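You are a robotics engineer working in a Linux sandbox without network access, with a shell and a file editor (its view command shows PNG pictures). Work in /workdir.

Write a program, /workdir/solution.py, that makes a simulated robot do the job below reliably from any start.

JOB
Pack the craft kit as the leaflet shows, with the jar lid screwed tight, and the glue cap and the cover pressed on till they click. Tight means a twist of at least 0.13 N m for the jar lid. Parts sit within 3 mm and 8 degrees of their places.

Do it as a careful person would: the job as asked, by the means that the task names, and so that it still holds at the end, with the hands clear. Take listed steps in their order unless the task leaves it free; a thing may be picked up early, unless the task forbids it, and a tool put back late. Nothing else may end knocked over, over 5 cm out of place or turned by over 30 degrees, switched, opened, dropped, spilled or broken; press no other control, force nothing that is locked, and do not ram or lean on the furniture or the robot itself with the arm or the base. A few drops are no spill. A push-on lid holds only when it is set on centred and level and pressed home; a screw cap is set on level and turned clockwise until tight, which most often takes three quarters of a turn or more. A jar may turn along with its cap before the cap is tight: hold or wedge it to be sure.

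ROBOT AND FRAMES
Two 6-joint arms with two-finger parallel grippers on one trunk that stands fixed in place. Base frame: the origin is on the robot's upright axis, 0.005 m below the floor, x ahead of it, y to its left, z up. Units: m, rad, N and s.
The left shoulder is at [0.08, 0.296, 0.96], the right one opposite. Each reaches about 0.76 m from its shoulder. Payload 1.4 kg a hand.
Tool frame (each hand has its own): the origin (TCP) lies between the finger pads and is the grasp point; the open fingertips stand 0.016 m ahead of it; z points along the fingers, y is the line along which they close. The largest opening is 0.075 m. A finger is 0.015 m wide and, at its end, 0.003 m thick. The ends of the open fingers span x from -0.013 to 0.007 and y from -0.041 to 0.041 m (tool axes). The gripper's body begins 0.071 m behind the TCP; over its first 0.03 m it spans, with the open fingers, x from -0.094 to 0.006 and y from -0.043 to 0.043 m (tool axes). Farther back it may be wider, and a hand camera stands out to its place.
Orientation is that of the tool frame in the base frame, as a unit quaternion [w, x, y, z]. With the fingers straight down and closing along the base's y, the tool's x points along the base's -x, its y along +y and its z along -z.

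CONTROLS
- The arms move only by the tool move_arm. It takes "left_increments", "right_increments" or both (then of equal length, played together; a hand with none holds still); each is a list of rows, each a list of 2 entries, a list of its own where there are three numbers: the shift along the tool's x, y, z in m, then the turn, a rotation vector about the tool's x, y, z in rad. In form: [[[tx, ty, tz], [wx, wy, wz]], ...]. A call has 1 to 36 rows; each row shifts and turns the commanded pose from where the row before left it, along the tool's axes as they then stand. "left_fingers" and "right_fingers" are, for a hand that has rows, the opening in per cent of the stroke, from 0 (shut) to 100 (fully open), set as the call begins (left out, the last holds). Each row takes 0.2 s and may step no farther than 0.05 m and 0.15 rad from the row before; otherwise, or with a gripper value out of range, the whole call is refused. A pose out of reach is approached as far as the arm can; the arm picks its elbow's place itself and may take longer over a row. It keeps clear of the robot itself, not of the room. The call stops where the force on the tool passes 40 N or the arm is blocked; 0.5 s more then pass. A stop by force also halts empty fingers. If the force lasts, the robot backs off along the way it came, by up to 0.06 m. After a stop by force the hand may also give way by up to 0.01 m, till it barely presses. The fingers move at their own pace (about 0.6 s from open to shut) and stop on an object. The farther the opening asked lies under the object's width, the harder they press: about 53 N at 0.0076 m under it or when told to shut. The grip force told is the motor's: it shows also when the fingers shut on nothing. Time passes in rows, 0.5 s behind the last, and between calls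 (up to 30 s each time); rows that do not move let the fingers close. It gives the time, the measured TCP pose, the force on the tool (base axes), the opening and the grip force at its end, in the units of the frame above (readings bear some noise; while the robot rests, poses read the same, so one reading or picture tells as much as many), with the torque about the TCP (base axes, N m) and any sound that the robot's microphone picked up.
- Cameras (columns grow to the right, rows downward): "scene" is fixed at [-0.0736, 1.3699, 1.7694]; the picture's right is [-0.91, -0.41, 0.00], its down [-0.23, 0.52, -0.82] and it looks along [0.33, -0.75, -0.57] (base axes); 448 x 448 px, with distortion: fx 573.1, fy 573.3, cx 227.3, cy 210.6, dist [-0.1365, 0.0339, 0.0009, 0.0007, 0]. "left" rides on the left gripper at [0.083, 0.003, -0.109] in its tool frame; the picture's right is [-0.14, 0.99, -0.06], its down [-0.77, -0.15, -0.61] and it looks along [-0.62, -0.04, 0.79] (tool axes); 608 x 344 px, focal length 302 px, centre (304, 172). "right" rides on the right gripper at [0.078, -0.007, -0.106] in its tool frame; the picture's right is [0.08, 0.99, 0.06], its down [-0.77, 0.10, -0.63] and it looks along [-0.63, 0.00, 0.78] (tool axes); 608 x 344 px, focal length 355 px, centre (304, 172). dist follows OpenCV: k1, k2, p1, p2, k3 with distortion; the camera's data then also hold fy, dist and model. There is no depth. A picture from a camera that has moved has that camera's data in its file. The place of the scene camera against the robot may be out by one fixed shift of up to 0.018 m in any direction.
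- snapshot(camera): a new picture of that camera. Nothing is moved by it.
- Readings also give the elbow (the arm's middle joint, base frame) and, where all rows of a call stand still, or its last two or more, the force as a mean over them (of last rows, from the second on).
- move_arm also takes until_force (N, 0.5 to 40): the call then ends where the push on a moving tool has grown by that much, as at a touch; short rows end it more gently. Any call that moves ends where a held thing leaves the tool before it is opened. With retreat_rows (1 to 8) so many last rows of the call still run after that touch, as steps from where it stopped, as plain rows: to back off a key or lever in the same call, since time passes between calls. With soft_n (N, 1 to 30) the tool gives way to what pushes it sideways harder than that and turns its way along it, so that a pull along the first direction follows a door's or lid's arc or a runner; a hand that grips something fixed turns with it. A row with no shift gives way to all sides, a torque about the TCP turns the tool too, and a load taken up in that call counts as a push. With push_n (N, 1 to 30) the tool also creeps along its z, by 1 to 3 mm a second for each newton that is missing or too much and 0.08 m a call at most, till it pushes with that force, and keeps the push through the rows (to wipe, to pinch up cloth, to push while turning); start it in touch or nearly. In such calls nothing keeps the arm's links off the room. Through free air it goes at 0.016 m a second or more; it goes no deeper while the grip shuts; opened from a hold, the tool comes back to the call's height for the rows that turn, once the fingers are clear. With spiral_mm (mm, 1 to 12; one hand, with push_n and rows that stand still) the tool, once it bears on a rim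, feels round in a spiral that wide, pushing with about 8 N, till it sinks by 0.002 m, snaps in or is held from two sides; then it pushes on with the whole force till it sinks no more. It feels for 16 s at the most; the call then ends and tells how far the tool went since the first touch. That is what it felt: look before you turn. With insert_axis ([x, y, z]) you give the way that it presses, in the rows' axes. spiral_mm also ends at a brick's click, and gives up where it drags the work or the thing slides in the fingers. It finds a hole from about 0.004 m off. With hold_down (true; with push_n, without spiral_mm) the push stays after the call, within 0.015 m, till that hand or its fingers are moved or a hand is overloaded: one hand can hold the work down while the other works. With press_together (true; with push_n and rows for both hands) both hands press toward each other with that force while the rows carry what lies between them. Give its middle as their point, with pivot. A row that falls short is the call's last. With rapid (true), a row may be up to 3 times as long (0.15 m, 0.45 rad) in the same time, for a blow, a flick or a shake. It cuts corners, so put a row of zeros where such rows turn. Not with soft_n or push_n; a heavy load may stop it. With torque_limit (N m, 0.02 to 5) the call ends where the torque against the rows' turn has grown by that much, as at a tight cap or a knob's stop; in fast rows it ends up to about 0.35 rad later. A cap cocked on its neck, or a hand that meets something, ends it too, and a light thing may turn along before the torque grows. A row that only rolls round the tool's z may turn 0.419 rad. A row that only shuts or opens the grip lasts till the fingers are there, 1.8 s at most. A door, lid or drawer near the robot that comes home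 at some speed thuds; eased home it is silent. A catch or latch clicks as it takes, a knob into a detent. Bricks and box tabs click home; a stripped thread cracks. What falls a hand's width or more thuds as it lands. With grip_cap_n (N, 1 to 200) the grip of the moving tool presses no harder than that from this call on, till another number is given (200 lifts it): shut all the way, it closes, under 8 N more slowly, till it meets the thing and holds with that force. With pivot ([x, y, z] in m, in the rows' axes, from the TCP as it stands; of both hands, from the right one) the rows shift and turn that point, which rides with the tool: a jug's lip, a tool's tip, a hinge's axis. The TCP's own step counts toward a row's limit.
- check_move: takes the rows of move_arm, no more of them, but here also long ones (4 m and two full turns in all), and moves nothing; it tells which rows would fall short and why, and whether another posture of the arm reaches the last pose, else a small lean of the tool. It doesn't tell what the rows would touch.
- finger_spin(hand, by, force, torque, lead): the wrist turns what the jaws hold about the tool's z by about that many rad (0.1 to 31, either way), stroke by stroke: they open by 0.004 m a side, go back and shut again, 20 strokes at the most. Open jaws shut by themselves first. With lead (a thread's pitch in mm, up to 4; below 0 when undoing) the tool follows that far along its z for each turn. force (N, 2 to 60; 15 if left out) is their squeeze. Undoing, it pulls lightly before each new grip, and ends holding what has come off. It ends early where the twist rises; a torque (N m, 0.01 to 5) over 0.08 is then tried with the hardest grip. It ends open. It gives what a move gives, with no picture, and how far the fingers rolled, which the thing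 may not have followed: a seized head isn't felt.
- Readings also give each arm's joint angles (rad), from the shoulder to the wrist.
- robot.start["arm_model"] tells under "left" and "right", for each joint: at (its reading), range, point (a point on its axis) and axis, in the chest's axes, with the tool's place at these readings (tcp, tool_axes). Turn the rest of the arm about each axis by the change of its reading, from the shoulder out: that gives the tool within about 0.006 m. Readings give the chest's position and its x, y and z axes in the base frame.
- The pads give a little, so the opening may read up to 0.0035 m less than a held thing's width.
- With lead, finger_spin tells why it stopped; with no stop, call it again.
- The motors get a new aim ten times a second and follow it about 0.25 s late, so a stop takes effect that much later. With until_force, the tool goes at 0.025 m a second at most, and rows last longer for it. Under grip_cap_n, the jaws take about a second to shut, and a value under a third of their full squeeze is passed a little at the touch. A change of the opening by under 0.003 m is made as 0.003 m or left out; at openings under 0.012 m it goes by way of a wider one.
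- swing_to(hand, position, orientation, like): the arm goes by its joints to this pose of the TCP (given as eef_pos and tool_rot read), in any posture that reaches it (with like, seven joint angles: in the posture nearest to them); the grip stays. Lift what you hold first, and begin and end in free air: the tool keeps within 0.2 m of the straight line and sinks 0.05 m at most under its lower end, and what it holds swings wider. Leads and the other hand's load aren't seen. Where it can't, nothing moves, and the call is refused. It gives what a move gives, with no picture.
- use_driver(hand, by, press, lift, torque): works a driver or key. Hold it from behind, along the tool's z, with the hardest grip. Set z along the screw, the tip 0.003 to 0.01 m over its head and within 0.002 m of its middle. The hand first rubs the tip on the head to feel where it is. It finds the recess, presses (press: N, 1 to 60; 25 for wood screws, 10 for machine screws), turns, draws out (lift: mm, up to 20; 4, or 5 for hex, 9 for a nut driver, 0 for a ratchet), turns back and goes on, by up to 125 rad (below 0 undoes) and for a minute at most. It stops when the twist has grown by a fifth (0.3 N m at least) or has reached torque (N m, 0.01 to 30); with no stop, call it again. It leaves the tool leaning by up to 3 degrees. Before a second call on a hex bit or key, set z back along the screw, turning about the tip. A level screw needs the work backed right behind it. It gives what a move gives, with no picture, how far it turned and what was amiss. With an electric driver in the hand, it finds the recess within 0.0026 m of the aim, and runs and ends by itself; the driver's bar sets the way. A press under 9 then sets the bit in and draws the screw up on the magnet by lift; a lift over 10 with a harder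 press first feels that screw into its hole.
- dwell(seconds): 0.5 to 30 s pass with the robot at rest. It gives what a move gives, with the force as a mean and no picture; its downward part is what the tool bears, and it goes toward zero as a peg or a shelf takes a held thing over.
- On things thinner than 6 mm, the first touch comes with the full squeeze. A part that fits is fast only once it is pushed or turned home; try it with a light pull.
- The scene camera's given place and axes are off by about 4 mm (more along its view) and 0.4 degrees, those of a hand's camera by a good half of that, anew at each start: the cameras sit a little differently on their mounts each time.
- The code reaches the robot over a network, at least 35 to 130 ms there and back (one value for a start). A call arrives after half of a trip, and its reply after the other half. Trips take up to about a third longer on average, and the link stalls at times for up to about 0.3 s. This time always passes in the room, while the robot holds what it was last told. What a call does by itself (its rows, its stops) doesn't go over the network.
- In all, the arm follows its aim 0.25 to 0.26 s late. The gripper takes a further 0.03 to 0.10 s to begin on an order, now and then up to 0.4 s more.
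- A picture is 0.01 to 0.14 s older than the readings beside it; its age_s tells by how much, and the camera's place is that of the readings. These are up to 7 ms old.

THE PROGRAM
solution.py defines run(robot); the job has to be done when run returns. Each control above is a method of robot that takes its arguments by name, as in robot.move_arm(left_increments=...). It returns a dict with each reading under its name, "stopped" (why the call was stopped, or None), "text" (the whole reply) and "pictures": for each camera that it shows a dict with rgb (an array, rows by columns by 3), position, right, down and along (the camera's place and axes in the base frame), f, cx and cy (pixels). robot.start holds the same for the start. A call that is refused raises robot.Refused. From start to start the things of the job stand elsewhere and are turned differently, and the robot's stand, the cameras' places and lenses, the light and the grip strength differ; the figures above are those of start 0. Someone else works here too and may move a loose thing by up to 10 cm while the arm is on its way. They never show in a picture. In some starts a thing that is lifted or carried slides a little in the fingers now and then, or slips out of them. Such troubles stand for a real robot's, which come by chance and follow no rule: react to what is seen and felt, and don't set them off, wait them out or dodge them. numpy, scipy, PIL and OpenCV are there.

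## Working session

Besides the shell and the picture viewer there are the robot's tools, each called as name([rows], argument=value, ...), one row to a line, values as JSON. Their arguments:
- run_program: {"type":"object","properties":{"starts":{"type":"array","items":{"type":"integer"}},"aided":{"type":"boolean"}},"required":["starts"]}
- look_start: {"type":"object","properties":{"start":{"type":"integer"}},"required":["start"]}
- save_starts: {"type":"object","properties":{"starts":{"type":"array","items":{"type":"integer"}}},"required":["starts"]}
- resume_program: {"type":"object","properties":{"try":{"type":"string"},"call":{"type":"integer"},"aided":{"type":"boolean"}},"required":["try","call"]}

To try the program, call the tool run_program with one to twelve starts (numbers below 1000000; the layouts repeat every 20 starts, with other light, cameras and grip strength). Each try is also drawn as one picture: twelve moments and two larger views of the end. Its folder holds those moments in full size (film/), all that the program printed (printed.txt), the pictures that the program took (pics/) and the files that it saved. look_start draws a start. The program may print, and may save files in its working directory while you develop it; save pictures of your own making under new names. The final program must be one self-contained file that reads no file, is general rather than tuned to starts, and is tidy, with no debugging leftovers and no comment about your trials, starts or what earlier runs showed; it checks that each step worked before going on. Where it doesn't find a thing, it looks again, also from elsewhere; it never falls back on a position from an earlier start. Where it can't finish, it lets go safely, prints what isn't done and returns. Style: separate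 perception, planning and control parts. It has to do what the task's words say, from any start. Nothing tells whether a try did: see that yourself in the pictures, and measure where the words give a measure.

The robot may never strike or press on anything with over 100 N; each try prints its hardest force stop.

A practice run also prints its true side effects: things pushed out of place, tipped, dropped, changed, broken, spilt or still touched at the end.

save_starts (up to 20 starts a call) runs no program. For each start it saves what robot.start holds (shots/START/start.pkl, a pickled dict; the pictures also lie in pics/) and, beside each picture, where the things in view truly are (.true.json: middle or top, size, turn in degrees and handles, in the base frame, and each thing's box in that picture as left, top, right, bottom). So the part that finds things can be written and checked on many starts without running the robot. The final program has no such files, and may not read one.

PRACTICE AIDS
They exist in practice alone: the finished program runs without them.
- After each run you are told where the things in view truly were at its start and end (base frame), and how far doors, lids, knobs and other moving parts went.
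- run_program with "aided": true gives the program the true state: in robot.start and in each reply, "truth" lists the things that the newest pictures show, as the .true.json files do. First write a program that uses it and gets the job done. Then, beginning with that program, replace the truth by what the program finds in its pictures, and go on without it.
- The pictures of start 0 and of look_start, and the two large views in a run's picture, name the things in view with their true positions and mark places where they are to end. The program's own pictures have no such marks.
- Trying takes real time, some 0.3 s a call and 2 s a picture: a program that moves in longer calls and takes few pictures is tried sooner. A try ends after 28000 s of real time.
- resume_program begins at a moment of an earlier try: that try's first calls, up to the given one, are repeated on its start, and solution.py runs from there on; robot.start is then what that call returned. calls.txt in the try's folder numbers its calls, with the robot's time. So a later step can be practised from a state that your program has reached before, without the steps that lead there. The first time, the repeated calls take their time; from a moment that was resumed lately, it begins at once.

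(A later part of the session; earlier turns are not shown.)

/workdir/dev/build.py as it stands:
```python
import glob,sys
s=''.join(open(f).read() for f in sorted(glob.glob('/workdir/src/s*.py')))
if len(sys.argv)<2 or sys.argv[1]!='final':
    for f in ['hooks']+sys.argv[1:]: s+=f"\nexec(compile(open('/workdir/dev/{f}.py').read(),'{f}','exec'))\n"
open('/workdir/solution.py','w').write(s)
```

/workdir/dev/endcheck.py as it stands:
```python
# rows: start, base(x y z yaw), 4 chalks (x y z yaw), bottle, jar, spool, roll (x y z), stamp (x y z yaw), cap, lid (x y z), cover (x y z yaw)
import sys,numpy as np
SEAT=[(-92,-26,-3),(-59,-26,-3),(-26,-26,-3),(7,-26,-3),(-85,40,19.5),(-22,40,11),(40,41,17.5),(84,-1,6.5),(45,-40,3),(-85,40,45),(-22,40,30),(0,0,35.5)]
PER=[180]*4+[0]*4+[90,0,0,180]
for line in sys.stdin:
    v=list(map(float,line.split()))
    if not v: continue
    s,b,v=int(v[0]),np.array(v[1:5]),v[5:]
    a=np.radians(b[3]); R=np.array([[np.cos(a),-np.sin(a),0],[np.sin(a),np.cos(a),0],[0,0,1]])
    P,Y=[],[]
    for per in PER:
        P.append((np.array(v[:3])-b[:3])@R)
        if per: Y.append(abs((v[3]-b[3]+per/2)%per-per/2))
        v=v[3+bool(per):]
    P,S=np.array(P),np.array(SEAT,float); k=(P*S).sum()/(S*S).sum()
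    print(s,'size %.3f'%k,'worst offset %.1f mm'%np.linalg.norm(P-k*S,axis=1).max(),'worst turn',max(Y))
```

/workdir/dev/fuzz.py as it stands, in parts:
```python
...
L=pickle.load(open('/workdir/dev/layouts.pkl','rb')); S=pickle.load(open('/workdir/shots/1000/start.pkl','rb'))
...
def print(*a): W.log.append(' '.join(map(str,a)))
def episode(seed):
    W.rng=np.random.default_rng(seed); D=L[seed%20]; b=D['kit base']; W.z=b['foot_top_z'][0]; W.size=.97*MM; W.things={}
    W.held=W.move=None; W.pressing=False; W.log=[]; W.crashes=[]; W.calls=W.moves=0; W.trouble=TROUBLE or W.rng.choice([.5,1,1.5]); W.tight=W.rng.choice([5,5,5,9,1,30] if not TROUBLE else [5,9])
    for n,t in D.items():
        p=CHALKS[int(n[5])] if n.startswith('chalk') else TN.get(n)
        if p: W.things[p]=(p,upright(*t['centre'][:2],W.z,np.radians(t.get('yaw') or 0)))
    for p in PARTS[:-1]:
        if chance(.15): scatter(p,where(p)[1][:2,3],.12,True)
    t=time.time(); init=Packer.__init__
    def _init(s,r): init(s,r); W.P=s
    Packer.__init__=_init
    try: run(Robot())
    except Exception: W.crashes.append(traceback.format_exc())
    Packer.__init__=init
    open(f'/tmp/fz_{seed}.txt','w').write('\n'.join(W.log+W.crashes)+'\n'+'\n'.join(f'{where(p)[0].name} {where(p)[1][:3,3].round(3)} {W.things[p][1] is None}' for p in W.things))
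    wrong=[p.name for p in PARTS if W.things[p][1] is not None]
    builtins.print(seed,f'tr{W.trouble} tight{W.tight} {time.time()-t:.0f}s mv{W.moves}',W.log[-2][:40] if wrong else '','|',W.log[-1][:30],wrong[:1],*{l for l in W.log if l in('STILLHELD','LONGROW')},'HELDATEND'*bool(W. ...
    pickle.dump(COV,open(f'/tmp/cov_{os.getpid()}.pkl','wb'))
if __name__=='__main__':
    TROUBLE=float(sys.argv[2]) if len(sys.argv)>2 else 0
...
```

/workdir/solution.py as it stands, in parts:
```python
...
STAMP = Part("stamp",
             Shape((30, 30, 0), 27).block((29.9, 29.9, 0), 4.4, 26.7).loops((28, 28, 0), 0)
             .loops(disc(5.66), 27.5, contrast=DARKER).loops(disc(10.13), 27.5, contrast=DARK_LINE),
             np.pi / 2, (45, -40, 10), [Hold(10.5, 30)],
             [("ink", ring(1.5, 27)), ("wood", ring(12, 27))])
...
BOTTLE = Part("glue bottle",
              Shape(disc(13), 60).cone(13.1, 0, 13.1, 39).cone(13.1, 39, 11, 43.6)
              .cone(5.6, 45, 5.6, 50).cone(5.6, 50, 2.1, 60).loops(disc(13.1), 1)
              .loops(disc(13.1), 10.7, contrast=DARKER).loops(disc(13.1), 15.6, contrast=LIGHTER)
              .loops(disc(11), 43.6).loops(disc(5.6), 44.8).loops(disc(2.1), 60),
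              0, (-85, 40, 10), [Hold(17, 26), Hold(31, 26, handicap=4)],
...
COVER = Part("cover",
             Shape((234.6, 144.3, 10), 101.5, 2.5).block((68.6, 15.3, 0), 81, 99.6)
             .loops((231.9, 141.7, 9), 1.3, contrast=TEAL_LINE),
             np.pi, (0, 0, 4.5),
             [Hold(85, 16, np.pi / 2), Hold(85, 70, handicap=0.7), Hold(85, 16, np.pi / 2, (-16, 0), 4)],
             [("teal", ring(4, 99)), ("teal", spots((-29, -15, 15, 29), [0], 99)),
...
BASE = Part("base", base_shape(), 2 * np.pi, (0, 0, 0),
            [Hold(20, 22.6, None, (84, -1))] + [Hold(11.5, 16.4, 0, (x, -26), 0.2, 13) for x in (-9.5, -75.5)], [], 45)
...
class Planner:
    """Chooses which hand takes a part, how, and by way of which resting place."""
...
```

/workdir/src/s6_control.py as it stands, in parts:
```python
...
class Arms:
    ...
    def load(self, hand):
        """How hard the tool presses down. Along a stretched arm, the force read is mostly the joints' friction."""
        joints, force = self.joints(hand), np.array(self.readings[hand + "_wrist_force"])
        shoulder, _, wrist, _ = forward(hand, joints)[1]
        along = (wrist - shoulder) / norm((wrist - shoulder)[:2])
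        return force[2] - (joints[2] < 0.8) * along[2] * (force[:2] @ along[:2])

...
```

```bash
cd /workdir/dev && rm -f /tmp/cov_*; sed -i 's/W.rng.choice(\[5,5,5,9,1,30\]/W.rng.choice([5,5,5,5,5,5,9,9,9,13,1,30]/' fuzz.py; (timeout 560 python fuzz.py "range(200,300)" > /tmp/fa.txt 2>&1 &); timeout 560 python fuzz.py "range(300,400)" > /tmp/fb.txt 2>&1; cat /tmp/fa.txt /tmp/fb.txt | grep -c packed; cat /tmp/fa.txt /tmp/fb.txt | grep -v "packed. \[\]  $" | cut -c1-300; cat > cov.py <<'E'
import pickle,glob,dis
C=set().union(*[pickle.load(open(f,'rb')) for f in glob.glob('/tmp/cov_*.pkl')])
for f in sorted(glob.glob('/workdir/src/s[456]*.py')):
    src=open(f).read(); L=set()
    def walk(c):
        L.update(l for _,_,l in c.co_lines() if l and l!=c.co_firstlineno)
        for k in c.co_consts:
            if hasattr(k,'co_lines'): walk(k)
    walk(compile(src,f,'exec'))
    for l in sorted(L):
        if (f,l) not in C: print(f[-12:-3],l,src.split('\n')[l-1].strip()[:90])
E
python cov.py
```

```text
21
200 tr0.5 tight9 82s mv43 the cover doesn't show | Not done: cover ['cover']  
201 tr0.5 tight30 21s mv40 <screw jar lid> | Not done: jar lid, cover ['cover']  
204 tr1.5 tight9 30s mv28 the cover doesn't show | Not done: cover ['cover']  
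205 tr1.0 tight1 19s mv35 the lid hasn't caught the thread | Not done: jar lid, cover ['cover']  
206 tr1.0 tight1 53s mv44 <seat jar lid> | Not done: jar lid, cover ['cover']  
207 tr0.5 tight5 0s mv0 force | Not done: orange chalk, yellow ['orange chalk']  
208 tr1.5 tight30 27s mv40 <screw jar lid> | Not done: jar lid, cover ['cover']  
213 tr0.5 tight9 32s mv14 no way to get at the glitter jar | Not done: glitter jar, glue ca ['glitter jar']  
215 tr1.5 tight1 36s mv35 force | Not done: jar lid, cover ['jar lid']  
216 tr1.5 tight30 25s mv37 <screw jar lid> | Not done: jar lid, cover ['cover']  
c/s4_find 2 ON_TABLE = [0.005, 0.005, 0.0012, 0.004, 0.004, 0.1]
c/s4_find 3 ASKEW = [0.005, 0.005, 0.004, 0.08, 0.08, 0.1]
c/s4_find 4 FIRM_IN_HAND = [0.003, 0.0005, 0.003, 0.0001, 0.003, 0.0001]
c/s4_find 5 SLID_IN_HAND = [0.004, 0.0005, 0.004, 0.0001, 0.1, 0.0001]
c/s4_find 6 COVER_SWAY = np.array([0, 0, 0, 0.01, 0, 0.015])
c/s4_find 7 IN_SEAT = [0.001, 0.001, 0.003, 0.06, 0.06, 0.03]
c/s4_find 8 LEVEL_IN_SEAT = [0.0008, 0.0008, 0.0002, 0.002, 0.002, 0.02]
c/s4_find 10 WORK_AREA = np.array([[0.1, -0.7], [0.9, 0.7]])
c/s4_find 13 def table_grid(area, step, z):
c/s4_find 18 def around(place):
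c/s4_find 22 def posed(points, places, yaws):
c/s4_find 27 def facing(view, places):
c/s4_find 32 def colour_score(view, patches, size, places, yaws, mask):
c/s4_find 34 score = np.ones(len(places))
c/s4_find 35 for colour, points in patches:
c/s4_find 36 pixels = view.pixels(posed(points * size, places, yaws))
c/s4_find 37 shows = view.within(pixels, mask)
c/s4_find 38 score *= ((view.likeness(colour, pixels) * shows).sum(1) + 0.06) / (shows.sum(1) + 0.1)
c/s4_find 39 return score
c/s4_find 42 def best_of(scores, least, count):
c/s4_find 43 return np.argsort(-scores)[:(scores > least).sum()][:count]
c/s4_find 46 def candidates(view, part, size, table, area, count):
c/s4_find 48 places = table_grid(area, 0.005 if part is COVER else 0.0025, table).reshape(-1, 3)
c/s4_find 49 pixels = view.pixels(places + UP * part.patches[0][1][0, 2] * size)
c/s4_find 50 busy = cv2.dilate((norm(view.edge_field) > 0.15).astype(np.uint8), np.ones((61, 61), np.ui
c/s4_find 51 places = places[view.within(pixels, busy) & (norm(places - view.camera[:3, 3]) < 0.7)]
c/s4_find 52 yaws = facing(view, places)
c/s4_find 53 steps = np.arange(0, part.period or 0.01, 0.07 if part is COVER else 0.175)
c/s4_find 54 keep = best_of(colour_score(view, part.patches[:1], size, places, yaws, view.free), 0.4, 3
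c/s4_find 55 places, yaws = np.repeat(places[keep], len(steps), 0), np.tile(steps, len(keep)) if part.p
c/s4_find 56 score = np.ones(len(places))
c/s4_find 57 for k, patch in enumerate(part.patches[::-1], 1):
c/s4_find 58 score = score * colour_score(view, [patch], size, places, yaws, view.free)
c/s4_find 59 keep = best_of(score, 0.15, 40000 if k == len(part.patches) else None)
c/s4_find 60 places, yaws, score = places[keep], yaws[keep], score[keep]
c/s4_find 61 marks = part.shape.edges(np.array([0 if part.period else 250, 0, 350.0]))
c/s4_find 62 marks = marks[::len(marks) // 40 + 1]
c/s4_find 63 pixels, normals = view.edge_pixels(posed(marks[:, :3] * size, places, yaws), posed(marks[:
c/s4_find 64 score = np.sqrt(score) * (sample(view.edge_field, pixels) * doubled(normals)).sum(2).mean(
c/s4_find 65 poses = []
c/s4_find 66 while len(poses) < count and score.max(initial=0) > 0.05:
c/s4_find 67 best = score.argmax()
c/s4_find 68 poses.append(upright(*places[best], yaws[best]))
c/s4_find 69 score[norm(places - places[best]) < 0.006] = 0
c/s4_find 70 return poses
c/s4_find 73 class Sighting(Fit):
c/s4_find 74 """A fit of a part, scored by its edges and its colours."""
c/s4_find 76 def __init__(self, view, part, size, guess, leeway=ON_TABLE, hidden_by=(), search=0, axes=
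c/s4_find 89 def base_candidates(view, size, table, area=WORK_AREA):
c/s4_find 91 cell = 0.005
c/s4_find 92 places = table_grid(WORK_AREA, cell, table + 0.012)
c/s4_find 93 pixels, inside = view.pixels(places), ((places[..., :2] >= area[0]) & (places[..., :2] <= 
c/s4_find 94 evidence = ((2 * view.likeness("teal", pixels) - 1) * view.within(pixels, view.free)).asty
c/s4_find 95 offsets, found = table_grid(np.array([[-30, -30], [30.5, 30.5]]) * cell, cell, 0) / size, 
c/s4_find 96 for yaw in np.arange(0, np.pi, 0.087):
c/s4_find 97 x, y, _ = np.moveaxis(offsets @ rot(UP * yaw), -1, 0)
c/s4_find 98 distance = outline_distance(x, y, *BASE.shape.outline)
c/s4_find 99 score = cv2.filter2D(evidence, -1, (distance < 0) * 1.0)
c/s4_find 100 score = np.where(inside, score - cv2.filter2D(np.maximum(evidence, 0), -1, (distance > 3) 
c/s4_find 101 found.append((score.max() / (distance < 0).sum(), *places.reshape(-1, 3)[score.argmax(), :
c/s4_find 102 share, x, y, yaw = max(found)
c/s4_find 103 return share, [upright(x, y, table, yaw + flip) for flip in (0, np.pi)]
c/s4_find 106 class Scene:
c/s4_find 107 """Where everything is believed to be."""
c/s4_find 109 SEEN = 0.42
c/s4_find 111 def __init__(self):
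c/s4_find 120 @property
c/s4_find 121 def size(self):
c/s4_find 124 def seat(self, part, base=None):
c/s4_find 127 def place(self, part):
c/s4_find 132 def in_kit(self, part):
c/s4_find 138 def poses(self):
c/s4_find 141 def stance(self, part):
c/s4_find 145 def missing(self):
c/s4_find 148 def undone(self):
c/s4_find 151 def unseat(self, part, pose):
c/s4_find 155 def leave(self, part, pose):
c/s4_find 163 def lose(self, part, pose):
c/s4_find 172 def hull(self, part, pose):
c/s4_find 175 def in_front(self, view, part, pose):
c/s4_find 183 poses[COVER] = self.seat(COVER)
c/s4_find 188 def on_base(self, pose):
c/s4_find 192 def flat(self, pose):
c/s4_find 196 def settled(self, pose):
c/s4_find 199 def sight(self, view, part, pose, search, hidden_by=()):
c/s4_find 203 def find_base(self, views):
c/s4_find 212 return
c/s4_find 222 def find_parts(self, views, parts, area=WORK_AREA):
c/s4_find 244 def _guesses(self, view, part, area):
c/s4_find 258 def _taken(self, part, pose):
c/s4_find 264 def observe_base(self, view):
c/s4_find 289 def _sight_held(self, view, guess, leeway, search, group=None, part=None):
c/s4_find 296 def observe_grip(self, view, part, pose, grasp):
c/s4_find 308 def observe_held(self, view, sunk=False):
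c/s4_find 330 def fingertips_over(self, view, part):
c/s4_find 337 def observe_seated(self, view, part, base):
c/s4_find 356 return None
c/s4_find 362 def _overlooked(self, part, pose):
c/s4_find 366 def _gapes(self, fit):
c/s4_find 372 def observe_loose(self, view):
c/s5_plan 5 DOWN = np.diag([-1.0, 1.0, -1.0])
c/s5_plan 6 PAD = np.array([-0.003, 0, 0.009])
c/s5_plan 7 TIP_CORNERS = np.array([[0.0053, 0, TIP], [-0.0066, 0, TIP]])
c/s5_plan 8 LEANS = np.array([-0.7, -0.6, -0.45, -0.3, -0.15, 0, 0.12, 0.24, 0.36, 0.48, 0.6, 0.7, 0.7
c/s5_plan 9 DRAG_ATTITUDES = ([-0.3, -0.15, 0, 0.15, 0.3],  # swings, leans and rolls
c/s5_plan 10 np.r_[-0.8:1:0.08, 1:1.17:0.02], [-1.9, -1.5, -1.1, -0.7, 0, 0.7, 1.1, 1.5, 1.9])
c/s5_plan 11 SURVEY = np.array([  # postures for looking round: turn toward the middle, reach, height, 
c/s5_plan 15 SHELF = (upright(0.05, 0, 0.805), (0.255, 0.86, 0), 0.064)  # the trunk's plate that carri
c/s5_plan 18 FINGER_BALLS = np.array([(2, 1, 13, 3), (-4, 1, 13, 3), (1, 2, 3, 5), (-12, 2, 3, 5), (0, 
c/s5_plan 20 (-48, 11, -45, 14)]) * MM
c/s5_plan 21 HAND_BALLS = np.array([(x, y, -74, 17) for x in (-6, -32, -58, -82) for y in (-44, -15, 15
c/s5_plan 22 [(-44, 0, -110, 42), (-44, 0, -166, 45), (15, 0, -112, 14), (45, 0, -110, 14)]) * MM
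c/s5_plan 23 CAMERA, CAMERA_RADIUS = np.array([0.08, 0, -0.107]), 0.021
c/s5_plan 24 FIELD_OF_VIEW = np.array([0.88, 0.49])  # tangents of the half angles
c/s5_plan 25 LINE_OF_SIGHT = np.outer([0.2, 0.4, 0.6, 0.8], CAMERA)
c/s5_plan 28 def tool_axes(heading, lean=0.0, roll=0.0):
c/s5_plan 33 def posture(hand, inward, reach, height, lean, roll):
c/s5_plan 40 def parked(hand, roll=0):
c/s5_plan 44 def takeoff(pose, height):
c/s5_plan 49 def hull_planes(points):
c/s5_plan 54 def beyond(planes, points):
c/s5_plan 58 def carried(poses, points):
c/s5_plan 63 def moved(poses, shifts):
c/s5_plan 67 class Move(NamedTuple):
c/s5_plan 68 """Takes a part from start to goal. grasp is the tool's pose in the part.
c/s5_plan 73 cost: float
c/s5_plan 74 part: Part
c/s5_plan 75 hand: str
c/s5_plan 76 hold: Hold | None
c/s5_plan 77 grasp: np.ndarray
c/s5_plan 78 start: np.ndarray
c/s5_plan 79 goal: np.ndarray
c/s5_plan 80 kind: str
c/s5_plan 83 def cheapest(moves):
c/s5_plan 87 class Space:
c/s5_plan 88 """Tells how much room an arm has, and finds ways through it."""
c/s5_plan 90 def __init__(self, scene):
c/s5_plan 95 def learn(self):
c/s5_plan 102 def obstacles(self, poses):
c/s5_plan 115 def hand_balls(self, hand):
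c/s5_plan 119 def balls(self, hand, joints, opening, load=np.zeros((0, 3))):
c/s5_plan 130 @staticmethod
c/s5_plan 131 def clearance(centres, radii, prisms):
c/s5_plan 141 def arm_clearance(self, hand, centres, radii):
c/s5_plan 148 def trespass(self, centres, radii):
c/s5_plan 156 def raised(self, hand, joints, height):
c/s5_plan 163 def route(self, hand, start, end, opening, load=np.zeros((0, 3))):
c/s5_plan 184 class Planner:
c/s5_plan 185 """Chooses which hand takes a part, how, and by way of which resting place."""
c/s5_plan 187 def __init__(self, scene, space):
c/s5_plan 191 def lookouts(self):
c/s5_plan 198 def lookouts_on(self, place, count=3):
c/s5_plan 217 def opening(self, hold):
c/s5_plan 220 def standoff(self, part, hold, tools):
c/s5_plan 226 def placing(self, move):
c/s5_plan 237 def grasps(self, hold):
c/s5_plan 246 def effort(self, hand, tools, shifts, opening, part, pose, others, reserve=0.15):
c/s5_plan 275 def blindness(self, hand, tools, base):
c/s5_plan 282 def options(self, hand, part, hold, pose, others, final=False):
c/s5_plan 297 def _others(self, part, on_base=False):
c/s5_plan 301 def table_of(self, part, pose, final=False, others=None):
c/s5_plan 308 def link(self, part, picks, puts, final=False):
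c/s5_plan 319 def resting_places(self, part, base, keep_clear):
c/s5_plan 343 def relay(self, part, picks, puts, base=None, keep_clear=None):
c/s5_plan 362 def rightings(self, part, pose):
c/s5_plan 384 def toward_upright(self, part):
c/s5_plan 396 def touches(self, part, start, pull):
c/s5_plan 403 return []
c/s5_plan 405 return [(apply(start, np.r_[other.seat[:2], 16] * size), 0) for other in (STAMP, BOTTLE, J
c/s5_plan 413 def drag(self, part, others=None):
c/s5_plan 438 def toward_seat(self, part):
c/s5_plan 451 def out_of_the_way(self, part, keep_clear, base=None):
c/s5_plan 455 def make_room(self, part):
c/s5_plan 470 def workable(self, base):
c/s5_plan 476 def swept(self, goal):
c/s5_plan 479 def in_the_way(self, planes):
c/s5_plan 483 def base_goal(self):
c/s5_plan 505 def toward_base_goal(self, goal):
c/s5_plan 514 return None
c/s5_plan 522 return self.drag(BASE) or self.make_room(BASE)
c/s5_plan 524 def stroke(self):
c/s5_plan 535 def next_move(self, part):
6_control 5 STILL = [[0, 0, 0], [0, 0, 0]]
6_control 6 DEAD_BAND = np.array([0.0003, 0.0025, 0.0009, 0.0026, 0.0034, 0.0037])  # how far each joi
6_control 7 TOUCH, GUARD_FORCE = 9, 22  # N
6_control 8 HARDEST_GRIP = 200  # N
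6_control 9 TIGHT = 0.14  # N m
6_control 10 TIGHTENING = [(34, 0.17), (35, 0.16), (36, 0.15), (36, TIGHT)]  # push (N) and twist (N m)
6_control 11 SCREWING = (2.5, 22)  # rad; a lid that binds sooner, or still doesn't after that, hasn't 
6_control 12 MOST_STEPS = 30  # for each part
6_control 15 class Setback(Exception):
6_control 16 """A step didn't work out. weight is how many further steps that uses up."""
6_control 18 def __init__(self, reason, weight=2):
6_control 23 class Arms:
6_control 24 """Motions of the two arms, in calibrated poses."""
6_control 26 def __init__(self, robot, calibration):
6_control 31 def joints(self, hand):
6_control 34 def tool(self, hand):
6_control 37 def opening(self, hand):
6_control 40 def load(self, hand):
6_control 47 def look(self, hand):
6_control 50 def play(self, hand, rows, opening=None, **options):
6_control 62 def squeeze(self, hand, force):
6_control 65 def _aim(self, hand, aims, rest, **options):
6_control 69 def follow(self, hand, path, pace=0.04, swing=0.135, rest=1, **options):
6_control 83 def straight(self, hand, *targets, pace=0.015, **options):
6_control 89 def lift(self, hand, height, **options):
6_control 92 def reach(self, hand, target, tolerance, **options):
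6_control 96 raise Setback("the arm doesn't reach")
6_control 102 if self.load(hand) > TOUCH:
6_control 103 break
6_control 104 if norm(miss[:3]) > 0.005:
6_control 105 raise Setback("the hand doesn't get to its place")
6_control 107 def turn(self, hand, centre, angle, **options):
6_control 116 raise
6_control 120 def bear(self, hand, force):
6_control 122 for _ in range(11):
6_control 123 joints, change = self.joints(hand), np.clip(force - self.load(hand), -12, 7)
6_control 124 if abs(change) < 2:
6_control 125 break
6_control 126 self._aim(hand, joints + np.outer(self.load(hand) + np.linspace(0, change, 3), give(hand, 
6_control 127 self.push = force
6_control 129 def ease(self, hand):
6_control 131 self.bear(hand, 2.5)
6_control 135 class Packer:
6_control 136 """Carries the leaflet's steps out."""
6_control 138 def __init__(self, robot):
6_control 147 def travel(self, hand, joints, opening=None, pace=0.045):
6_control 155 raise Setback("no clear way")
6_control 158 def park(self):
6_control 163 def begin(self):
6_control 173 self.arms.follow(hand, [self.arms.joints(hand), parked(hand)])
6_control 175 def look_from(self, hand, joints):
6_control 179 def observe(self, hand):
6_control 185 def survey(self):
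6_control 193 raise Setback("the base doesn't show", 6)
6_control 199 def search(self, part):
6_control 206 return
6_control 212 def inspect(self, parts):
6_control 233 def locate(self, move):
6_control 250 def holds(self, move):
6_control 254 def grip(self, move):
6_control 265 def shut_on(self, move, pose):
6_control 271 def take(self, move):
6_control 277 pose = arms.tool(hand) @ scene.in_hand
6_control 278 arms.play(hand, [STILL] * 2, self.planner.opening(move.hold))
6_control 279 self.shut_on(move, pose)
6_control 280 scene.observe_grip(arms.look(hand), move.part, pose, move.grasp)
6_control 284 def carry(self, move, height):
6_control 289 raise Setback(f"the {move.part.name} has slipped out")
6_control 291 def let_go(self, move):
6_control 299 def set_down(self, move):
6_control 315 def relay(self, move):
6_control 320 def slide(self, move):
6_control 331 def drag(self, move):
6_control 339 break
6_control 349 raise Setback(f"the {move.part.name} isn't seen to have come along", 0)
6_control 351 def seat(self, move):
6_control 364 def screw(self, move):
6_control 395 def gauge(self, move, sunk=False):
6_control 408 def line_up(self, move, offset, tolerance):
6_control 417 raise Setback(f"the {move.part.name} can't be lined up")
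6_control 419 def sink(self, move, aim, height):
6_control 433 def insert(self, move):
6_control 449 raise Setback(f"the {part.name} doesn't go in")
6_control 451 def press_home(self, move):
6_control 460 def confirm(self, move):
6_control 471 def execute(self, move):
6_control 483 def recover(self, move):
6_control 499 def step(self, part):
6_control 513 return
6_control 522 def pack(self):
6_control 539 def run(robot):
```

```bash
cd /workdir/dev && cat > t_.py <<'E'
import sys; sys.argv=['x']
src=open('fuzz.py').read().replace("if __name__=='__main__':","if 0:"); exec(src); TROUBLE=0.01
nm=Planner.next_move; todo=[]
def f(s,part):
    while todo:
        name,p=todo.pop(); m=getattr(s,name)(p); builtins.print(' ',name,p.name,m and (m.kind,m.part.name),end=';')
        if m: return m
    return nm(s,part)
Planner.next_move=f
for k in (3,10):
    todo[:]=[('drag',BASE),('make_room',BASE),('drag',COVER),('drag',BOTTLE),('make_room',COVER),('drag',STAMP)]
    episode(k)
E
python t_.py; cd /workdir; python dev/build.py final; cp solution.py dev/final_079.py; awk 'length>120' solution.py | head; grep -nE "open\(|pickle|exec\(|truth" solution.py; python -m pyflakes solution.py 2>&1 | head -3; wc -l solution.py
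```

```text
  drag stamp ('drag', 'stamp');  make_room cover None;  drag glue bottle None;  drag cover ('drag', 'cover');  make_room base None;  drag base ('drag', 'base');3 tr0.01 tight9 33s mv27  | The kit is packed. []  
  drag stamp ('drag', 'stamp');  make_room cover None;  drag glue bottle None;  drag cover ('drag', 'cover');  make_room base ('relay', 'pink chalk');  drag base ('drag', 'base');10 tr0.01 tight9 36s mv27  | The kit is packed. []  
python3.13: No module named pyflakes
2278 solution.py
```

run_program(starts=[401,402,403,404,405,406,407,408,409,410])

```text
start 401: the program ran to its end; ended at 901 s after 569 calls; force stops 0; side effects: none; picture: runs/079_start401/film.png
truly, at the start (base frame, m): kit base middle [0.67, 0.086, 0.75], turned 104.0 degrees; chalk pastel middle [0.457, 0.024, 0.737], turned -156.0 degrees; chalk pastel middle [0.414, -0.068, 0.737], turned -64.0 degrees; chalk pastel middle [0.431, 0.273, 0.737], turned 19.0 degrees; chalk pastel middle [0.641, 0.495, 0.737], turned 26.0 degrees; glue bottle middle [0.596, 0.356, 0.759], turned -99.0 degrees; glitter jar middle [0.58, 0.266, 0.751], turned 36.0 degrees; yarn spool middle [0.401, 0.384, 0.75], turned -160.0 degrees; sticker roll middle [0.504, 0.316, 0.74], turned 36.0 degrees; stamp block middle [0.457, 0.208, 0.743], turned 38.0 degrees; bottle cap middle [0.442, 0.106, 0.74], turned -85.0 degrees; jar lid middle [0.383, -0.127, 0.736], turned -29.0 degrees; kit cover middle [0.582, -0.214, 0.778], turned 106.0 degrees; venus ball middle [0.447, 0.707, 0.756], turned -97.0 degrees; neptune ball middle [0.412, 0.796, 0.758], turned -117.0 degrees; saturn ball middle [0.508, 0.712, 0.76], turned -86.0 degrees
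truly, at the end (base frame, m): kit base middle [0.429, 0.042, 0.75], turned 92.0 degrees; chalk pastel middle [0.457, -0.044, 0.747], turned 92.0 degrees; chalk pastel middle [0.456, -0.013, 0.747], turned -88.0 degrees; chalk pastel middle [0.455, 0.018, 0.747], turned 91.0 degrees; chalk pastel middle [0.453, 0.048, 0.747], turned -88.0 degrees; glue bottle middle [0.394, -0.039, 0.768], turned -147.0 degrees; glitter jar middle [0.392, 0.02, 0.76], turned -131.0 degrees; yarn spool middle [0.39, 0.079, 0.766], turned 132.0 degrees; sticker roll middle [0.427, 0.121, 0.756], turned 24.0 degrees; stamp block middle [0.465, 0.085, 0.753], turned 2.0 degrees; bottle cap middle [0.394, -0.039, 0.792], turned -101.0 degrees; jar lid middle [0.392, 0.02, 0.778], turned -162.0 degrees; kit cover middle [0.429, 0.042, 0.783], turned 92.0 degrees
the arm doesn't reach
The kit is packed.

start 402: the program ran to its end; ended at 900 s after 581 calls; force stops 0; side effects: none; picture: runs/079_start402/film.png
truly, at the start (base frame, m): kit base middle [0.583, -0.236, 0.753], turned -96.0 degrees; chalk pastel middle [0.593, 0.182, 0.741], turned 132.0 degrees; chalk pastel middle [0.376, -0.089, 0.741], turned 176.0 degrees; chalk pastel middle [0.589, 0.271, 0.741], turned -14.0 degrees; chalk pastel middle [0.503, -0.015, 0.741], turned -39.0 degrees; glue bottle middle [0.431, -0.175, 0.762], turned -92.0 degrees; glitter jar middle [0.491, 0.155, 0.754], turned 180.0 degrees; yarn spool middle [0.392, -0.269, 0.754], turned 132.0 degrees; sticker roll middle [0.714, -0.361, 0.743], turned -72.0 degrees; stamp block middle [0.472, 0.047, 0.746], turned 129.0 degrees; bottle cap middle [0.68, -0.081, 0.743], turned 85.0 degrees; jar lid middle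 [0.415, -0.388, 0.739], turned 176.0 degrees; kit cover middle [0.477, -0.506, 0.782], turned -12.0 degrees; venus ball middle [0.533, 0.451, 0.759], turned -104.0 degrees; saturn ball middle [0.594, 0.457, 0.763], turned -97.0 degrees; mercury ball middle [0.624, 0.544, 0.757], turned -144.0 degrees
truly, at the end (base frame, m): kit base middle [0.44, -0.258, 0.753], turned -96.0 degrees; chalk pastel middle [0.425, -0.169, 0.75], turned 84.0 degrees; chalk pastel middle [0.422, -0.2, 0.75], turned 84.0 degrees; chalk pastel middle [0.419, -0.232, 0.75], turned -96.0 degrees; chalk pastel middle [0.415, -0.263, 0.75], turned -96.0 degrees; glue bottle middle [0.487, -0.182, 0.772], turned -100.0 degrees; glitter jar middle [0.481, -0.242, 0.764], turned 113.0 degrees; yarn spool middle [0.475, -0.301, 0.77], turned 116.0 degrees; sticker roll middle [0.432, -0.337, 0.759], turned -176.0 degrees; stamp block middle [0.398, -0.298, 0.756], turned 84.0 degrees; bottle cap middle [0.487, -0.182, 0.796], turned 56.0 degrees; jar lid middle [0.481, -0.242, 0.782], turned 40.0 degrees; kit cover middle [0.44, -0.258, 0.787], turned 85.0 degrees
the stamp has moved
The kit is packed.

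start 403: the program ran to its end; ended at 937 s after 620 calls; force stops 0; side effects: none; picture: runs/079_start403/film.png
truly, at the start (base frame, m): kit base middle [0.554, -0.046, 0.751], turned -105.0 degrees; chalk pastel middle [0.543, 0.186, 0.738], turned -51.0 degrees; chalk pastel middle [0.772, 0.233, 0.738], turned 174.0 degrees; chalk pastel middle [0.36, 0.039, 0.738], turned 139.0 degrees; chalk pastel middle [0.415, -0.063, 0.738], turned 1.0 degrees; glue bottle middle [0.466, 0.218, 0.76], turned 70.0 degrees; glitter jar middle [0.389, 0.314, 0.752], turned -26.0 degrees; yarn spool middle [0.455, 0.042, 0.751], turned -99.0 degrees; sticker roll middle [0.384, 0.173, 0.741], turned -115.0 degrees; stamp block middle [0.602, 0.125, 0.744], turned -82.0 degrees; bottle cap middle [0.413, -0.215, 0.741], turned 177.0 degrees; jar lid middle [0.572, 0.293, 0.736], turned 102.0 degrees; kit cover middle [0.548, -0.411, 0.779], turned -13.0 degrees; venus ball middle [0.492, 0.563, 0.757], turned -109.0 degrees; neptune ball middle [0.468, 0.659, 0.759], turned -66.0 degrees; saturn ball middle [0.553, 0.554, 0.761], turned -93.0 degrees
truly, at the end (base frame, m): kit base middle [0.373, 0.021, 0.751], turned -94.0 degrees; chalk pastel middle [0.354, 0.109, 0.748], turned -94.0 degrees; chalk pastel middle [0.352, 0.078, 0.748], turned -94.0 degrees; chalk pastel middle [0.35, 0.047, 0.748], turned -94.0 degrees; chalk pastel middle [0.348, 0.015, 0.748], turned -93.0 degrees; glue bottle middle [0.416, 0.099, 0.769], turned 54.0 degrees; glitter jar middle [0.411, 0.04, 0.761], turned -46.0 degrees; yarn spool middle [0.409, -0.019, 0.767], turned -113.0 degrees; sticker roll middle [0.367, -0.057, 0.757], turned -149.0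 degrees; stamp block middle [0.333, -0.019, 0.753], turned 176.0 degrees; bottle cap middle [0.416, 0.099, 0.793], turned -158.0 degrees; jar lid middle [0.411, 0.04, 0.779], turned 25.0 degrees; kit cover middle [0.373, 0.021, 0.784], turned 87.0 degrees
The kit is packed.

start 404: the program ran to its end; ended at 749 s after 491 calls; force stops 0; side effects: none; picture: runs/079_start404/film.png
truly, at the start (base frame, m): kit base middle [0.613, 0.11, 0.765], turned 10.0 degrees; chalk pastel middle [0.658, 0.359, 0.753], turned -168.0 degrees; chalk pastel middle [0.521, 0.261, 0.753], turned 99.0 degrees; chalk pastel middle [0.431, 0.078, 0.753], turned -91.0 degrees; chalk pastel middle [0.395, 0.152, 0.753], turned 123.0 degrees; glue bottle middle [0.597, 0.229, 0.774], turned -161.0 degrees; glitter jar middle [0.436, 0.26, 0.766], turned -138.0 degrees; yarn spool middle [0.559, -0.446, 0.766], turned -168.0 degrees; sticker roll middle [0.414, -0.141, 0.755], turned 144.0 degrees; stamp block middle [0.465, 0.362, 0.759], turned -171.0 degrees; bottle cap middle [0.446, 0.181, 0.755], turned -48.0 degrees; jar lid middle [0.512, -0.159, 0.751], turned 85.0 degrees; kit cover middle [0.631, -0.259, 0.794], turned -62.0 degrees; venus ball middle [0.456, 0.593, 0.771], turned -99.0 degrees; saturn ball middle [0.537, 0.561, 0.775], turned -88.0 degrees
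truly, at the end (base frame, m): kit base middle [0.432, 0.026, 0.765], turned -1.0 degrees; chalk pastel middle [0.345, 0.005, 0.763], turned 179.0 degrees; chalk pastel middle [0.376, 0.004, 0.763], turned -1.0 degrees; chalk pastel middle [0.407, 0.003, 0.763], turned 179.0 degrees; chalk pastel middle [0.438, 0.002, 0.763], turned -1.0 degrees; glue bottle middle [0.352, 0.066, 0.784], turned 178.0 degrees; glitter jar middle [0.411, 0.065, 0.776], turned 99.0 degrees; yarn spool middle [0.47, 0.064, 0.782], turned -135.0 degrees; sticker roll middle [0.511, 0.023, 0.772], turned 178.0 degrees; stamp block middle [0.474, -0.012, 0.768], turned 179.0 degrees; bottle cap middle [0.352, 0.066, 0.808], turned -68.0 degrees; jar lid middle [0.411, 0.065, 0.794], turned 165.0 degrees; kit cover middle [0.432, 0.026, 0.799], turned -1.0 degrees
The kit is packed.

start 405: the program ran to its end; ended at 782 s after 498 calls; force stops 0; side effects: none; picture: runs/079_start405/film.png
truly, at the start (base frame, m): kit base middle [0.503, -0.013, 0.752], turned -167.0 degrees; chalk pastel middle [0.327, 0.002, 0.74], turned 116.0 degrees; chalk pastel middle [0.429, -0.195, 0.74], turned -124.0 degrees; chalk pastel middle [0.343, 0.072, 0.74], turned -122.0 degrees; chalk pastel middle [0.299, 0.201, 0.74], turned 121.0 degrees; glue bottle middle [0.387, 0.363, 0.761], turned 113.0 degrees; glitter jar middle [0.646, -0.13, 0.753], turned 131.0 degrees; yarn spool middle [0.627, 0.141, 0.752], turned 134.0 degrees; sticker roll middle [0.533, 0.372, 0.742], turned -45.0 degrees; stamp block middle [0.422, 0.1, 0.745], turned 132.0 degrees; bottle cap middle [0.531, -0.225, 0.742], turned -46.0 degrees; jar lid middle [0.497, -0.134, 0.738], turned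 -4.0 degrees; kit cover middle [0.602, -0.323, 0.781], turned -137.0 degrees
truly, at the end (base frame, m): kit base middle [0.405, -0.037, 0.752], turned -168.0 degrees; chalk pastel middle [0.485, 0.005, 0.749], turned 12.0 degrees; chalk pastel middle [0.454, -0.002, 0.749], turned 12.0 degrees; chalk pastel middle [0.423, -0.008, 0.749], turned -168.0 degrees; chalk pastel middle [0.393, -0.015, 0.749], turned 12.0 degrees; glue bottle middle [0.492, -0.058, 0.771], turned 61.0 degrees; glitter jar middle [0.433, -0.071, 0.763], turned 90.0 degrees; yarn spool middle [0.375, -0.083, 0.769], turned 62.0 degrees; sticker roll middle [0.327, -0.054, 0.758], turned -137.0 degrees; stamp block middle [0.355, -0.009, 0.755], turned -168.0 degrees; bottle cap middle [0.492, -0.058, 0.795], turned -26.0 degrees; jar lid middle [0.433, -0.071, 0.781], turned 179.0 degrees; kit cover middle [0.405, -0.037, 0.786], turned -167.0 degrees
The kit is packed.

start 406: the program ran to its end; ended at 822 s after 506 calls; force stops 0; side effects: none; picture: runs/079_start406/film.png
truly, at the start (base frame, m): kit base middle [0.497, 0.026, 0.767], turned -136.0 degrees; chalk pastel middle [0.522, 0.196, 0.755], turned 6.0 degrees; chalk pastel middle [0.388, 0.413, 0.755], turned -123.0 degrees; chalk pastel middle [0.361, 0.239, 0.755], turned 172.0 degrees; chalk pastel middle [0.287, -0.067, 0.755], turned -83.0 degrees; glue bottle middle [0.362, -0.269, 0.776], turned 129.0 degrees; glitter jar middle [0.347, 0.14, 0.768], turned -109.0 degrees; yarn spool middle [0.608, 0.163, 0.768], turned 56.0 degrees; sticker roll middle [0.406, -0.213, 0.757], turned -19.0 degrees; stamp block middle [0.591, 0.311, 0.761], turned -56.0 degrees; bottle cap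 middle [0.46, 0.188, 0.757], turned -178.0 degrees; jar lid middle [0.267, 0.385, 0.753], turned 83.0 degrees; kit cover middle [0.564, -0.295, 0.795], turned 141.0 degrees
truly, at the end (base frame, m): kit base middle [0.367, -0.036, 0.767], turned -112.0 degrees; chalk pastel middle [0.377, 0.051, 0.764], turned 68.0 degrees; chalk pastel middle [0.365, 0.023, 0.764], turned -112.0 degrees; chalk pastel middle [0.354, -0.006, 0.764], turned -112.0 degrees; chalk pastel middle [0.342, -0.034, 0.764], turned -112.0 degrees; glue bottle middle [0.431, 0.022, 0.785], turned 153.0 degrees; glitter jar middle [0.409, -0.032, 0.777], turned -150.0 degrees; yarn spool middle [0.388, -0.085, 0.783], turned 7.0 degrees; sticker roll middle [0.336, -0.108, 0.773], turned 72.0 degrees; stamp block middle [0.317, -0.062, 0.77], turned -112.0 degrees; bottle cap middle [0.431, 0.022, 0.809], turned 126.0 degrees; jar lid middle [0.409, -0.032, 0.795], turned 38.0 degrees; kit cover middle [0.367, -0.036, 0.8], turned -112.0 degrees
the stamp isn't where it was
The kit is packed.

start 407: the program ran to its end; ended at 898 s after 568 calls; force stops 0; side effects: none; picture: runs/079_start407/film.png
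truly, at the start (base frame, m): kit base middle [0.481, 0.108, 0.753], turned 118.0 degrees; chalk pastel middle [0.421, 0.299, 0.741], turned 169.0 degrees; chalk pastel middle [0.624, 0.021, 0.741], turned -36.0 degrees; chalk pastel middle [0.233, 0.213, 0.741], turned -49.0 degrees; chalk pastel middle [0.33, 0.29, 0.741], turned 49.0 degrees; glue bottle middle [0.404, -0.096, 0.763], turned -102.0 degrees; glitter jar middle [0.303, 0.053, 0.754], turned -116.0 degrees; yarn spool middle [0.291, 0.179, 0.754], turned -110.0 degrees; sticker roll middle [0.544, 0.351, 0.743], turned -66.0 degrees; stamp block middle [0.558, 0.255, 0.747], turned -150.0 degrees; bottle cap middle [0.534, -0.111, 0.743], turned -7.0 degrees; jar lid middle [0.654, -0.097, 0.739], turned -171.0 degrees; kit cover middle [0.767, -0.322, 0.783], turned 121.0 degrees; saturn ball middle [0.155, 0.466, 0.763], turned -51.0 degrees; jupiter ball middle [0.242, 0.531, 0.768], turned -21.0 degrees
truly, at the end (base frame, m): kit base middle [0.404, 0.073, 0.753], turned 92.0 degrees; chalk pastel middle [0.434, -0.015, 0.751], turned 92.0 degrees; chalk pastel middle [0.433, 0.017, 0.751], turned -88.0 degrees; chalk pastel middle [0.43, 0.049, 0.751], turned -88.0 degrees; chalk pastel middle [0.43, 0.08, 0.751], turned 92.0 degrees; glue bottle middle [0.369, -0.011, 0.772], turned -102.0 degrees; glitter jar middle [0.366, 0.051, 0.764], turned -157.0 degrees; yarn spool middle [0.364, 0.111, 0.771], turned -116.0 degrees; sticker roll middle [0.402, 0.154, 0.76], turned -122.0 degrees; stamp block middle [0.441, 0.118, 0.756], turned -178.0 degrees; bottle cap middle [0.369, -0.011, 0.797], turned 13.0 degrees; jar lid middle [0.366, 0.051, 0.783], turned -47.0 degrees; kit cover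 middle [0.404, 0.073, 0.788], turned -88.0 degrees; saturn ball middle [0.155, 0.466, 0.763], turned -51.0 degrees; mercury ball middle [0.137, 0.531, 0.757], turned -20.0 degrees; neptune ball middle [0.049, 0.506, 0.761], turned -46.0 degrees
the base has moved
The kit is packed.

start 408: the program ran to its end; ended at 738 s after 487 calls; force stops 0; side effects: none; picture: runs/079_start408/film.png
truly, at the start (base frame, m): kit base middle [0.503, -0.023, 0.757], turned 168.0 degrees; chalk pastel middle [0.306, 0.157, 0.744], turned -162.0 degrees; chalk pastel middle [0.567, 0.191, 0.744], turned -142.0 degrees; chalk pastel middle [0.407, -0.262, 0.744], turned -117.0 degrees; chalk pastel middle [0.468, 0.386, 0.744], turned -4.0 degrees; glue bottle middle [0.479, 0.139, 0.767], turned -164.0 degrees; glitter jar middle [0.319, -0.105, 0.758], turned -11.0 degrees; yarn spool middle [0.572, 0.082, 0.758], turned 97.0 degrees; sticker roll middle [0.668, 0.281, 0.747], turned 55.0 degrees; stamp block middle [0.309, 0.048, 0.75], turned -71.0 degrees; bottle cap middle [0.4, -0.306, 0.747], turned -30.0 degrees; jar lid middle [0.632, 0.2, 0.742], turned -96.0 degrees; kit cover middle [0.596, -0.358, 0.788], turned 131.0 degrees; venus ball middle [0.395, 0.639, 0.762], turned -116.0 degrees; saturn ball middle [0.459, 0.648, 0.766], turned -122.0 degrees; jupiter ball middle [0.551, 0.619, 0.771], turned -88.0 degrees
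truly, at the end (base frame, m): kit base middle [0.45, -0.026, 0.757], turned 156.0 degrees; chalk pastel middle [0.544, -0.038, 0.754], turned 156.0 degrees; chalk pastel middle [0.514, -0.025, 0.754], turned 156.0 degrees; chalk pastel middle [0.483, -0.013, 0.754], turned -24.0 degrees; chalk pastel middle [0.453, 0.0, 0.754], turned 157.0 degrees; glue bottle middle [0.512, -0.096, 0.777], turned 170.0 degrees; glitter jar middle [0.454, -0.072, 0.768], turned -19.0 degrees; yarn spool middle [0.397, -0.047, 0.775], turned 89.0 degrees; sticker roll middle [0.373, 0.007, 0.764], turned 18.0 degrees; stamp block middle [0.424, 0.027, 0.76], turned -24.0 degrees; bottle cap middle [0.512, -0.096, 0.802], turned -14.0 degrees; jar lid middle [0.454, -0.072, 0.788], turned 154.0 degrees; kit cover middle [0.45, -0.026, 0.793], turned 156.0 degrees
The kit is packed.

start 409: the program ran to its end; ended at 932 s after 580 calls; force stops 0; side effects: none; picture: runs/079_start409/film.png
truly, at the start (base frame, m): kit base middle [0.566, 0.092, 0.755], turned -93.0 degrees; chalk pastel middle [0.46, -0.1, 0.742], turned -180.0 degrees; chalk pastel middle [0.508, 0.263, 0.742], turned 179.0 degrees; chalk pastel middle [0.35, -0.044, 0.742], turned -72.0 degrees; chalk pastel middle [0.703, 0.172, 0.742], turned -157.0 degrees; glue bottle middle [0.458, 0.108, 0.764], turned -84.0 degrees; glitter jar middle [0.475, 0.315, 0.756], turned 70.0 degrees; yarn spool middle [0.452, 0.198, 0.755], turned -25.0 degrees; sticker roll middle [0.692, 0.35, 0.745], turned 176.0 degrees; stamp block middle [0.437, -0.017, 0.748], turned 172.0 degrees; bottle cap middle [0.371, 0.459, 0.745], turned 105.0 degrees; jar lid middle [0.593, 0.482, 0.74],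 turned -100.0 degrees; kit cover middle [0.605, -0.267, 0.785], turned 137.0 degrees; venus ball middle [0.376, 0.731, 0.76], turned -51.0 degrees; saturn ball middle [0.434, 0.71, 0.764], turned -67.0 degrees; neptune ball middle [0.343, 0.783, 0.763], turned -48.0 degrees
truly, at the end (base frame, m): kit base middle [0.381, 0.061, 0.755], turned -93.0 degrees; chalk pastel middle [0.361, 0.151, 0.752], turned 87.0 degrees; chalk pastel middle [0.359, 0.119, 0.752], turned -93.0 degrees; chalk pastel middle [0.358, 0.087, 0.752], turned -93.0 degrees; chalk pastel middle [0.356, 0.054, 0.752], turned -93.0 degrees; glue bottle middle [0.425, 0.142, 0.774], turned -80.0 degrees; glitter jar middle [0.422, 0.08, 0.766], turned 39.0 degrees; yarn spool middle [0.419, 0.02, 0.772], turned -16.0 degrees; sticker roll middle [0.376, -0.021, 0.761], turned 81.0 degrees; stamp block middle [0.341, 0.018, 0.758], turned -93.0 degrees; bottle cap middle [0.425, 0.142, 0.799], turned 100.0 degrees; jar lid middle [0.422, 0.08, 0.785], turned 151.0 degrees; kit cover middle [0.381, 0.061, 0.79], turned -93.0 degrees
the orange chalk has moved
The kit is packed.

start 410: the program ran to its end; ended at 868 s after 574 calls; force stops 0; side effects: none; picture: runs/079_start410/film.png
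truly, at the start (base frame, m): kit base middle [0.517, -0.05, 0.762], turned -91.0 degrees; chalk pastel middle [0.369, -0.134, 0.75], turned 132.0 degrees; chalk pastel middle [0.333, -0.265, 0.75], turned -46.0 degrees; chalk pastel middle [0.486, 0.182, 0.75], turned 173.0 degrees; chalk pastel middle [0.635, -0.148, 0.75], turned -28.0 degrees; glue bottle middle [0.386, -0.432, 0.772], turned 36.0 degrees; glitter jar middle [0.646, -0.056, 0.763], turned -103.0 degrees; yarn spool middle [0.406, 0.261, 0.763], turned -49.0 degrees; sticker roll middle [0.357, -0.062, 0.752], turned 43.0 degrees; stamp block middle [0.417, 0.079, 0.756], turned 46.0 degrees; bottle cap middle [0.431, -0.273, 0.752], turned 143.0 degrees; jar lid middle [0.343, 0.035, 0.748], turned 124.0 degrees; kit cover middle [0.623, -0.411, 0.792], turned -122.0 degrees
truly, at the end (base frame, m): kit base middle [0.454, -0.247, 0.762], turned -104.0 degrees; chalk pastel middle [0.452, -0.155, 0.759], turned 76.0 degrees; chalk pastel middle [0.444, -0.186, 0.759], turned -104.0 degrees; chalk pastel middle [0.436, -0.217, 0.759], turned 76.0 degrees; chalk pastel middle [0.429, -0.248, 0.759], turned -104.0 degrees; glue bottle middle [0.512, -0.177, 0.781], turned 71.0 degrees; glitter jar middle [0.496, -0.235, 0.773], turned 170.0 degrees; yarn spool middle [0.482, -0.294, 0.779], turned -115.0 degrees; sticker roll middle [0.433, -0.324, 0.769], turned -80.0 degrees; stamp block middle [0.406, -0.28, 0.765], turned -14.0 degrees; bottle cap middle [0.512, -0.177, 0.806], turned 134.0 degrees; jar lid middle [0.496, -0.235, 0.792], turned -146.0 degrees; kit cover middle [0.454, -0.247, 0.797], turned 75.0 degrees; venus ball middle [0.453, 0.546, 0.768], turned -85.0 degrees
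The kit is packed.
```

```bash
cd /workdir && python dev/endcheck.py <<'E'
401 429 42 750 92 457 -44 747 92 456 -13 747 -88 455 18 747 91 453 48 747 -88 394 -39 768 392 20 760 390 79 766 427 121 756 465 85 753 2 394 -39 792 392 20 778 429 42 783 92
402 440 -258 753 -96 425 -169 750 84 422 -200 750 84 419 -232 750 -96 415 -263 750 -96 487 -182 772 481 -242 764 475 -301 770 432 -337 759 398 -298 756 84 487 -182 796 481 -242 782 440 -258 787 85
403 373 21 751 -94 354 109 748 -94 352 78 748 -94 350 47 748 -94 348 15 748 -93 416 99 769 411 40 761 409 -19 767 367 -57 757 333 -19 753 176 416 99 793 411 40 779 373 21 784 87
404 432 26 765 -1 345 5 763 179 376 4 763 -1 407 3 763 179 438 2 763 -1 352 66 784 411 65 776 470 64 782 511 23 772 474 -12 768 179 352 66 808 411 65 794 432 26 799 -1
405 405 -37 752 -168 485 5 749 12 454 -2 749 12 423 -8 749 -168 393 -15 749 12 492 -58 771 433 -71 763 375 -83 769 327 -54 758 355 -9 755 -168 492 -58 795 433 -71 781 405 -37 786 -167
406 367 -36 767 -112 377 51 764 68 365 23 764 -112 354 -6 764 -112 342 -34 764 -112 431 22 785 409 -32 777 388 -85 783 336 -108 773 317 -62 770 -112 431 22 809 409 -32 795 367 -36 800 -112
407 404 73 753 92 434 -15 751 92 433 17 751 -88 430 49 751 -88 430 80 751 92 369 -11 772 366 51 764 364 111 771 402 154 760 441 118 756 -178 369 -11 797 366 51 783 404 73 788 -88
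408 450 -26 757 156 544 -38 754 156 514 -25 754 156 483 -13 754 -24 453 0 754 157 512 -96 777 454 -72 768 397 -47 775 373 7 764 424 27 760 -24 512 -96 802 454 -72 788 450 -26 793 156
409 381 61 755 -93 361 151 752 87 359 119 752 -93 358 87 752 -93 356 54 752 -93 425 142 774 422 80 766 419 20 772 376 -21 761 341 18 758 -93 425 142 799 422 80 785 381 61 790 -93
410 454 -247 762 -104 452 -155 759 76 444 -186 759 -104 436 -217 759 76 429 -248 759 -104 512 -177 781 496 -235 773 482 -294 779 433 -324 769 406 -280 765 -14 512 -177 806 496 -235 792 454 -247 797 75
E
```

```text
401 size 0.941 worst offset 1.5 mm worst turn 1.0
402 size 0.951 worst offset 1.6 mm worst turn 1.0
403 size 0.940 worst offset 1.4 mm worst turn 1.0
404 size 0.946 worst offset 2.3 mm worst turn 0.0
405 size 0.951 worst offset 1.4 mm worst turn 1.0
406 size 0.923 worst offset 1.4 mm worst turn 0.0
407 size 0.970 worst offset 2.0 mm worst turn 0.0
408 size 0.995 worst offset 2.2 mm worst turn 1.0
409 size 0.976 worst offset 1.7 mm worst turn 0.0
410 size 0.963 worst offset 1.5 mm worst turn 1.0
```

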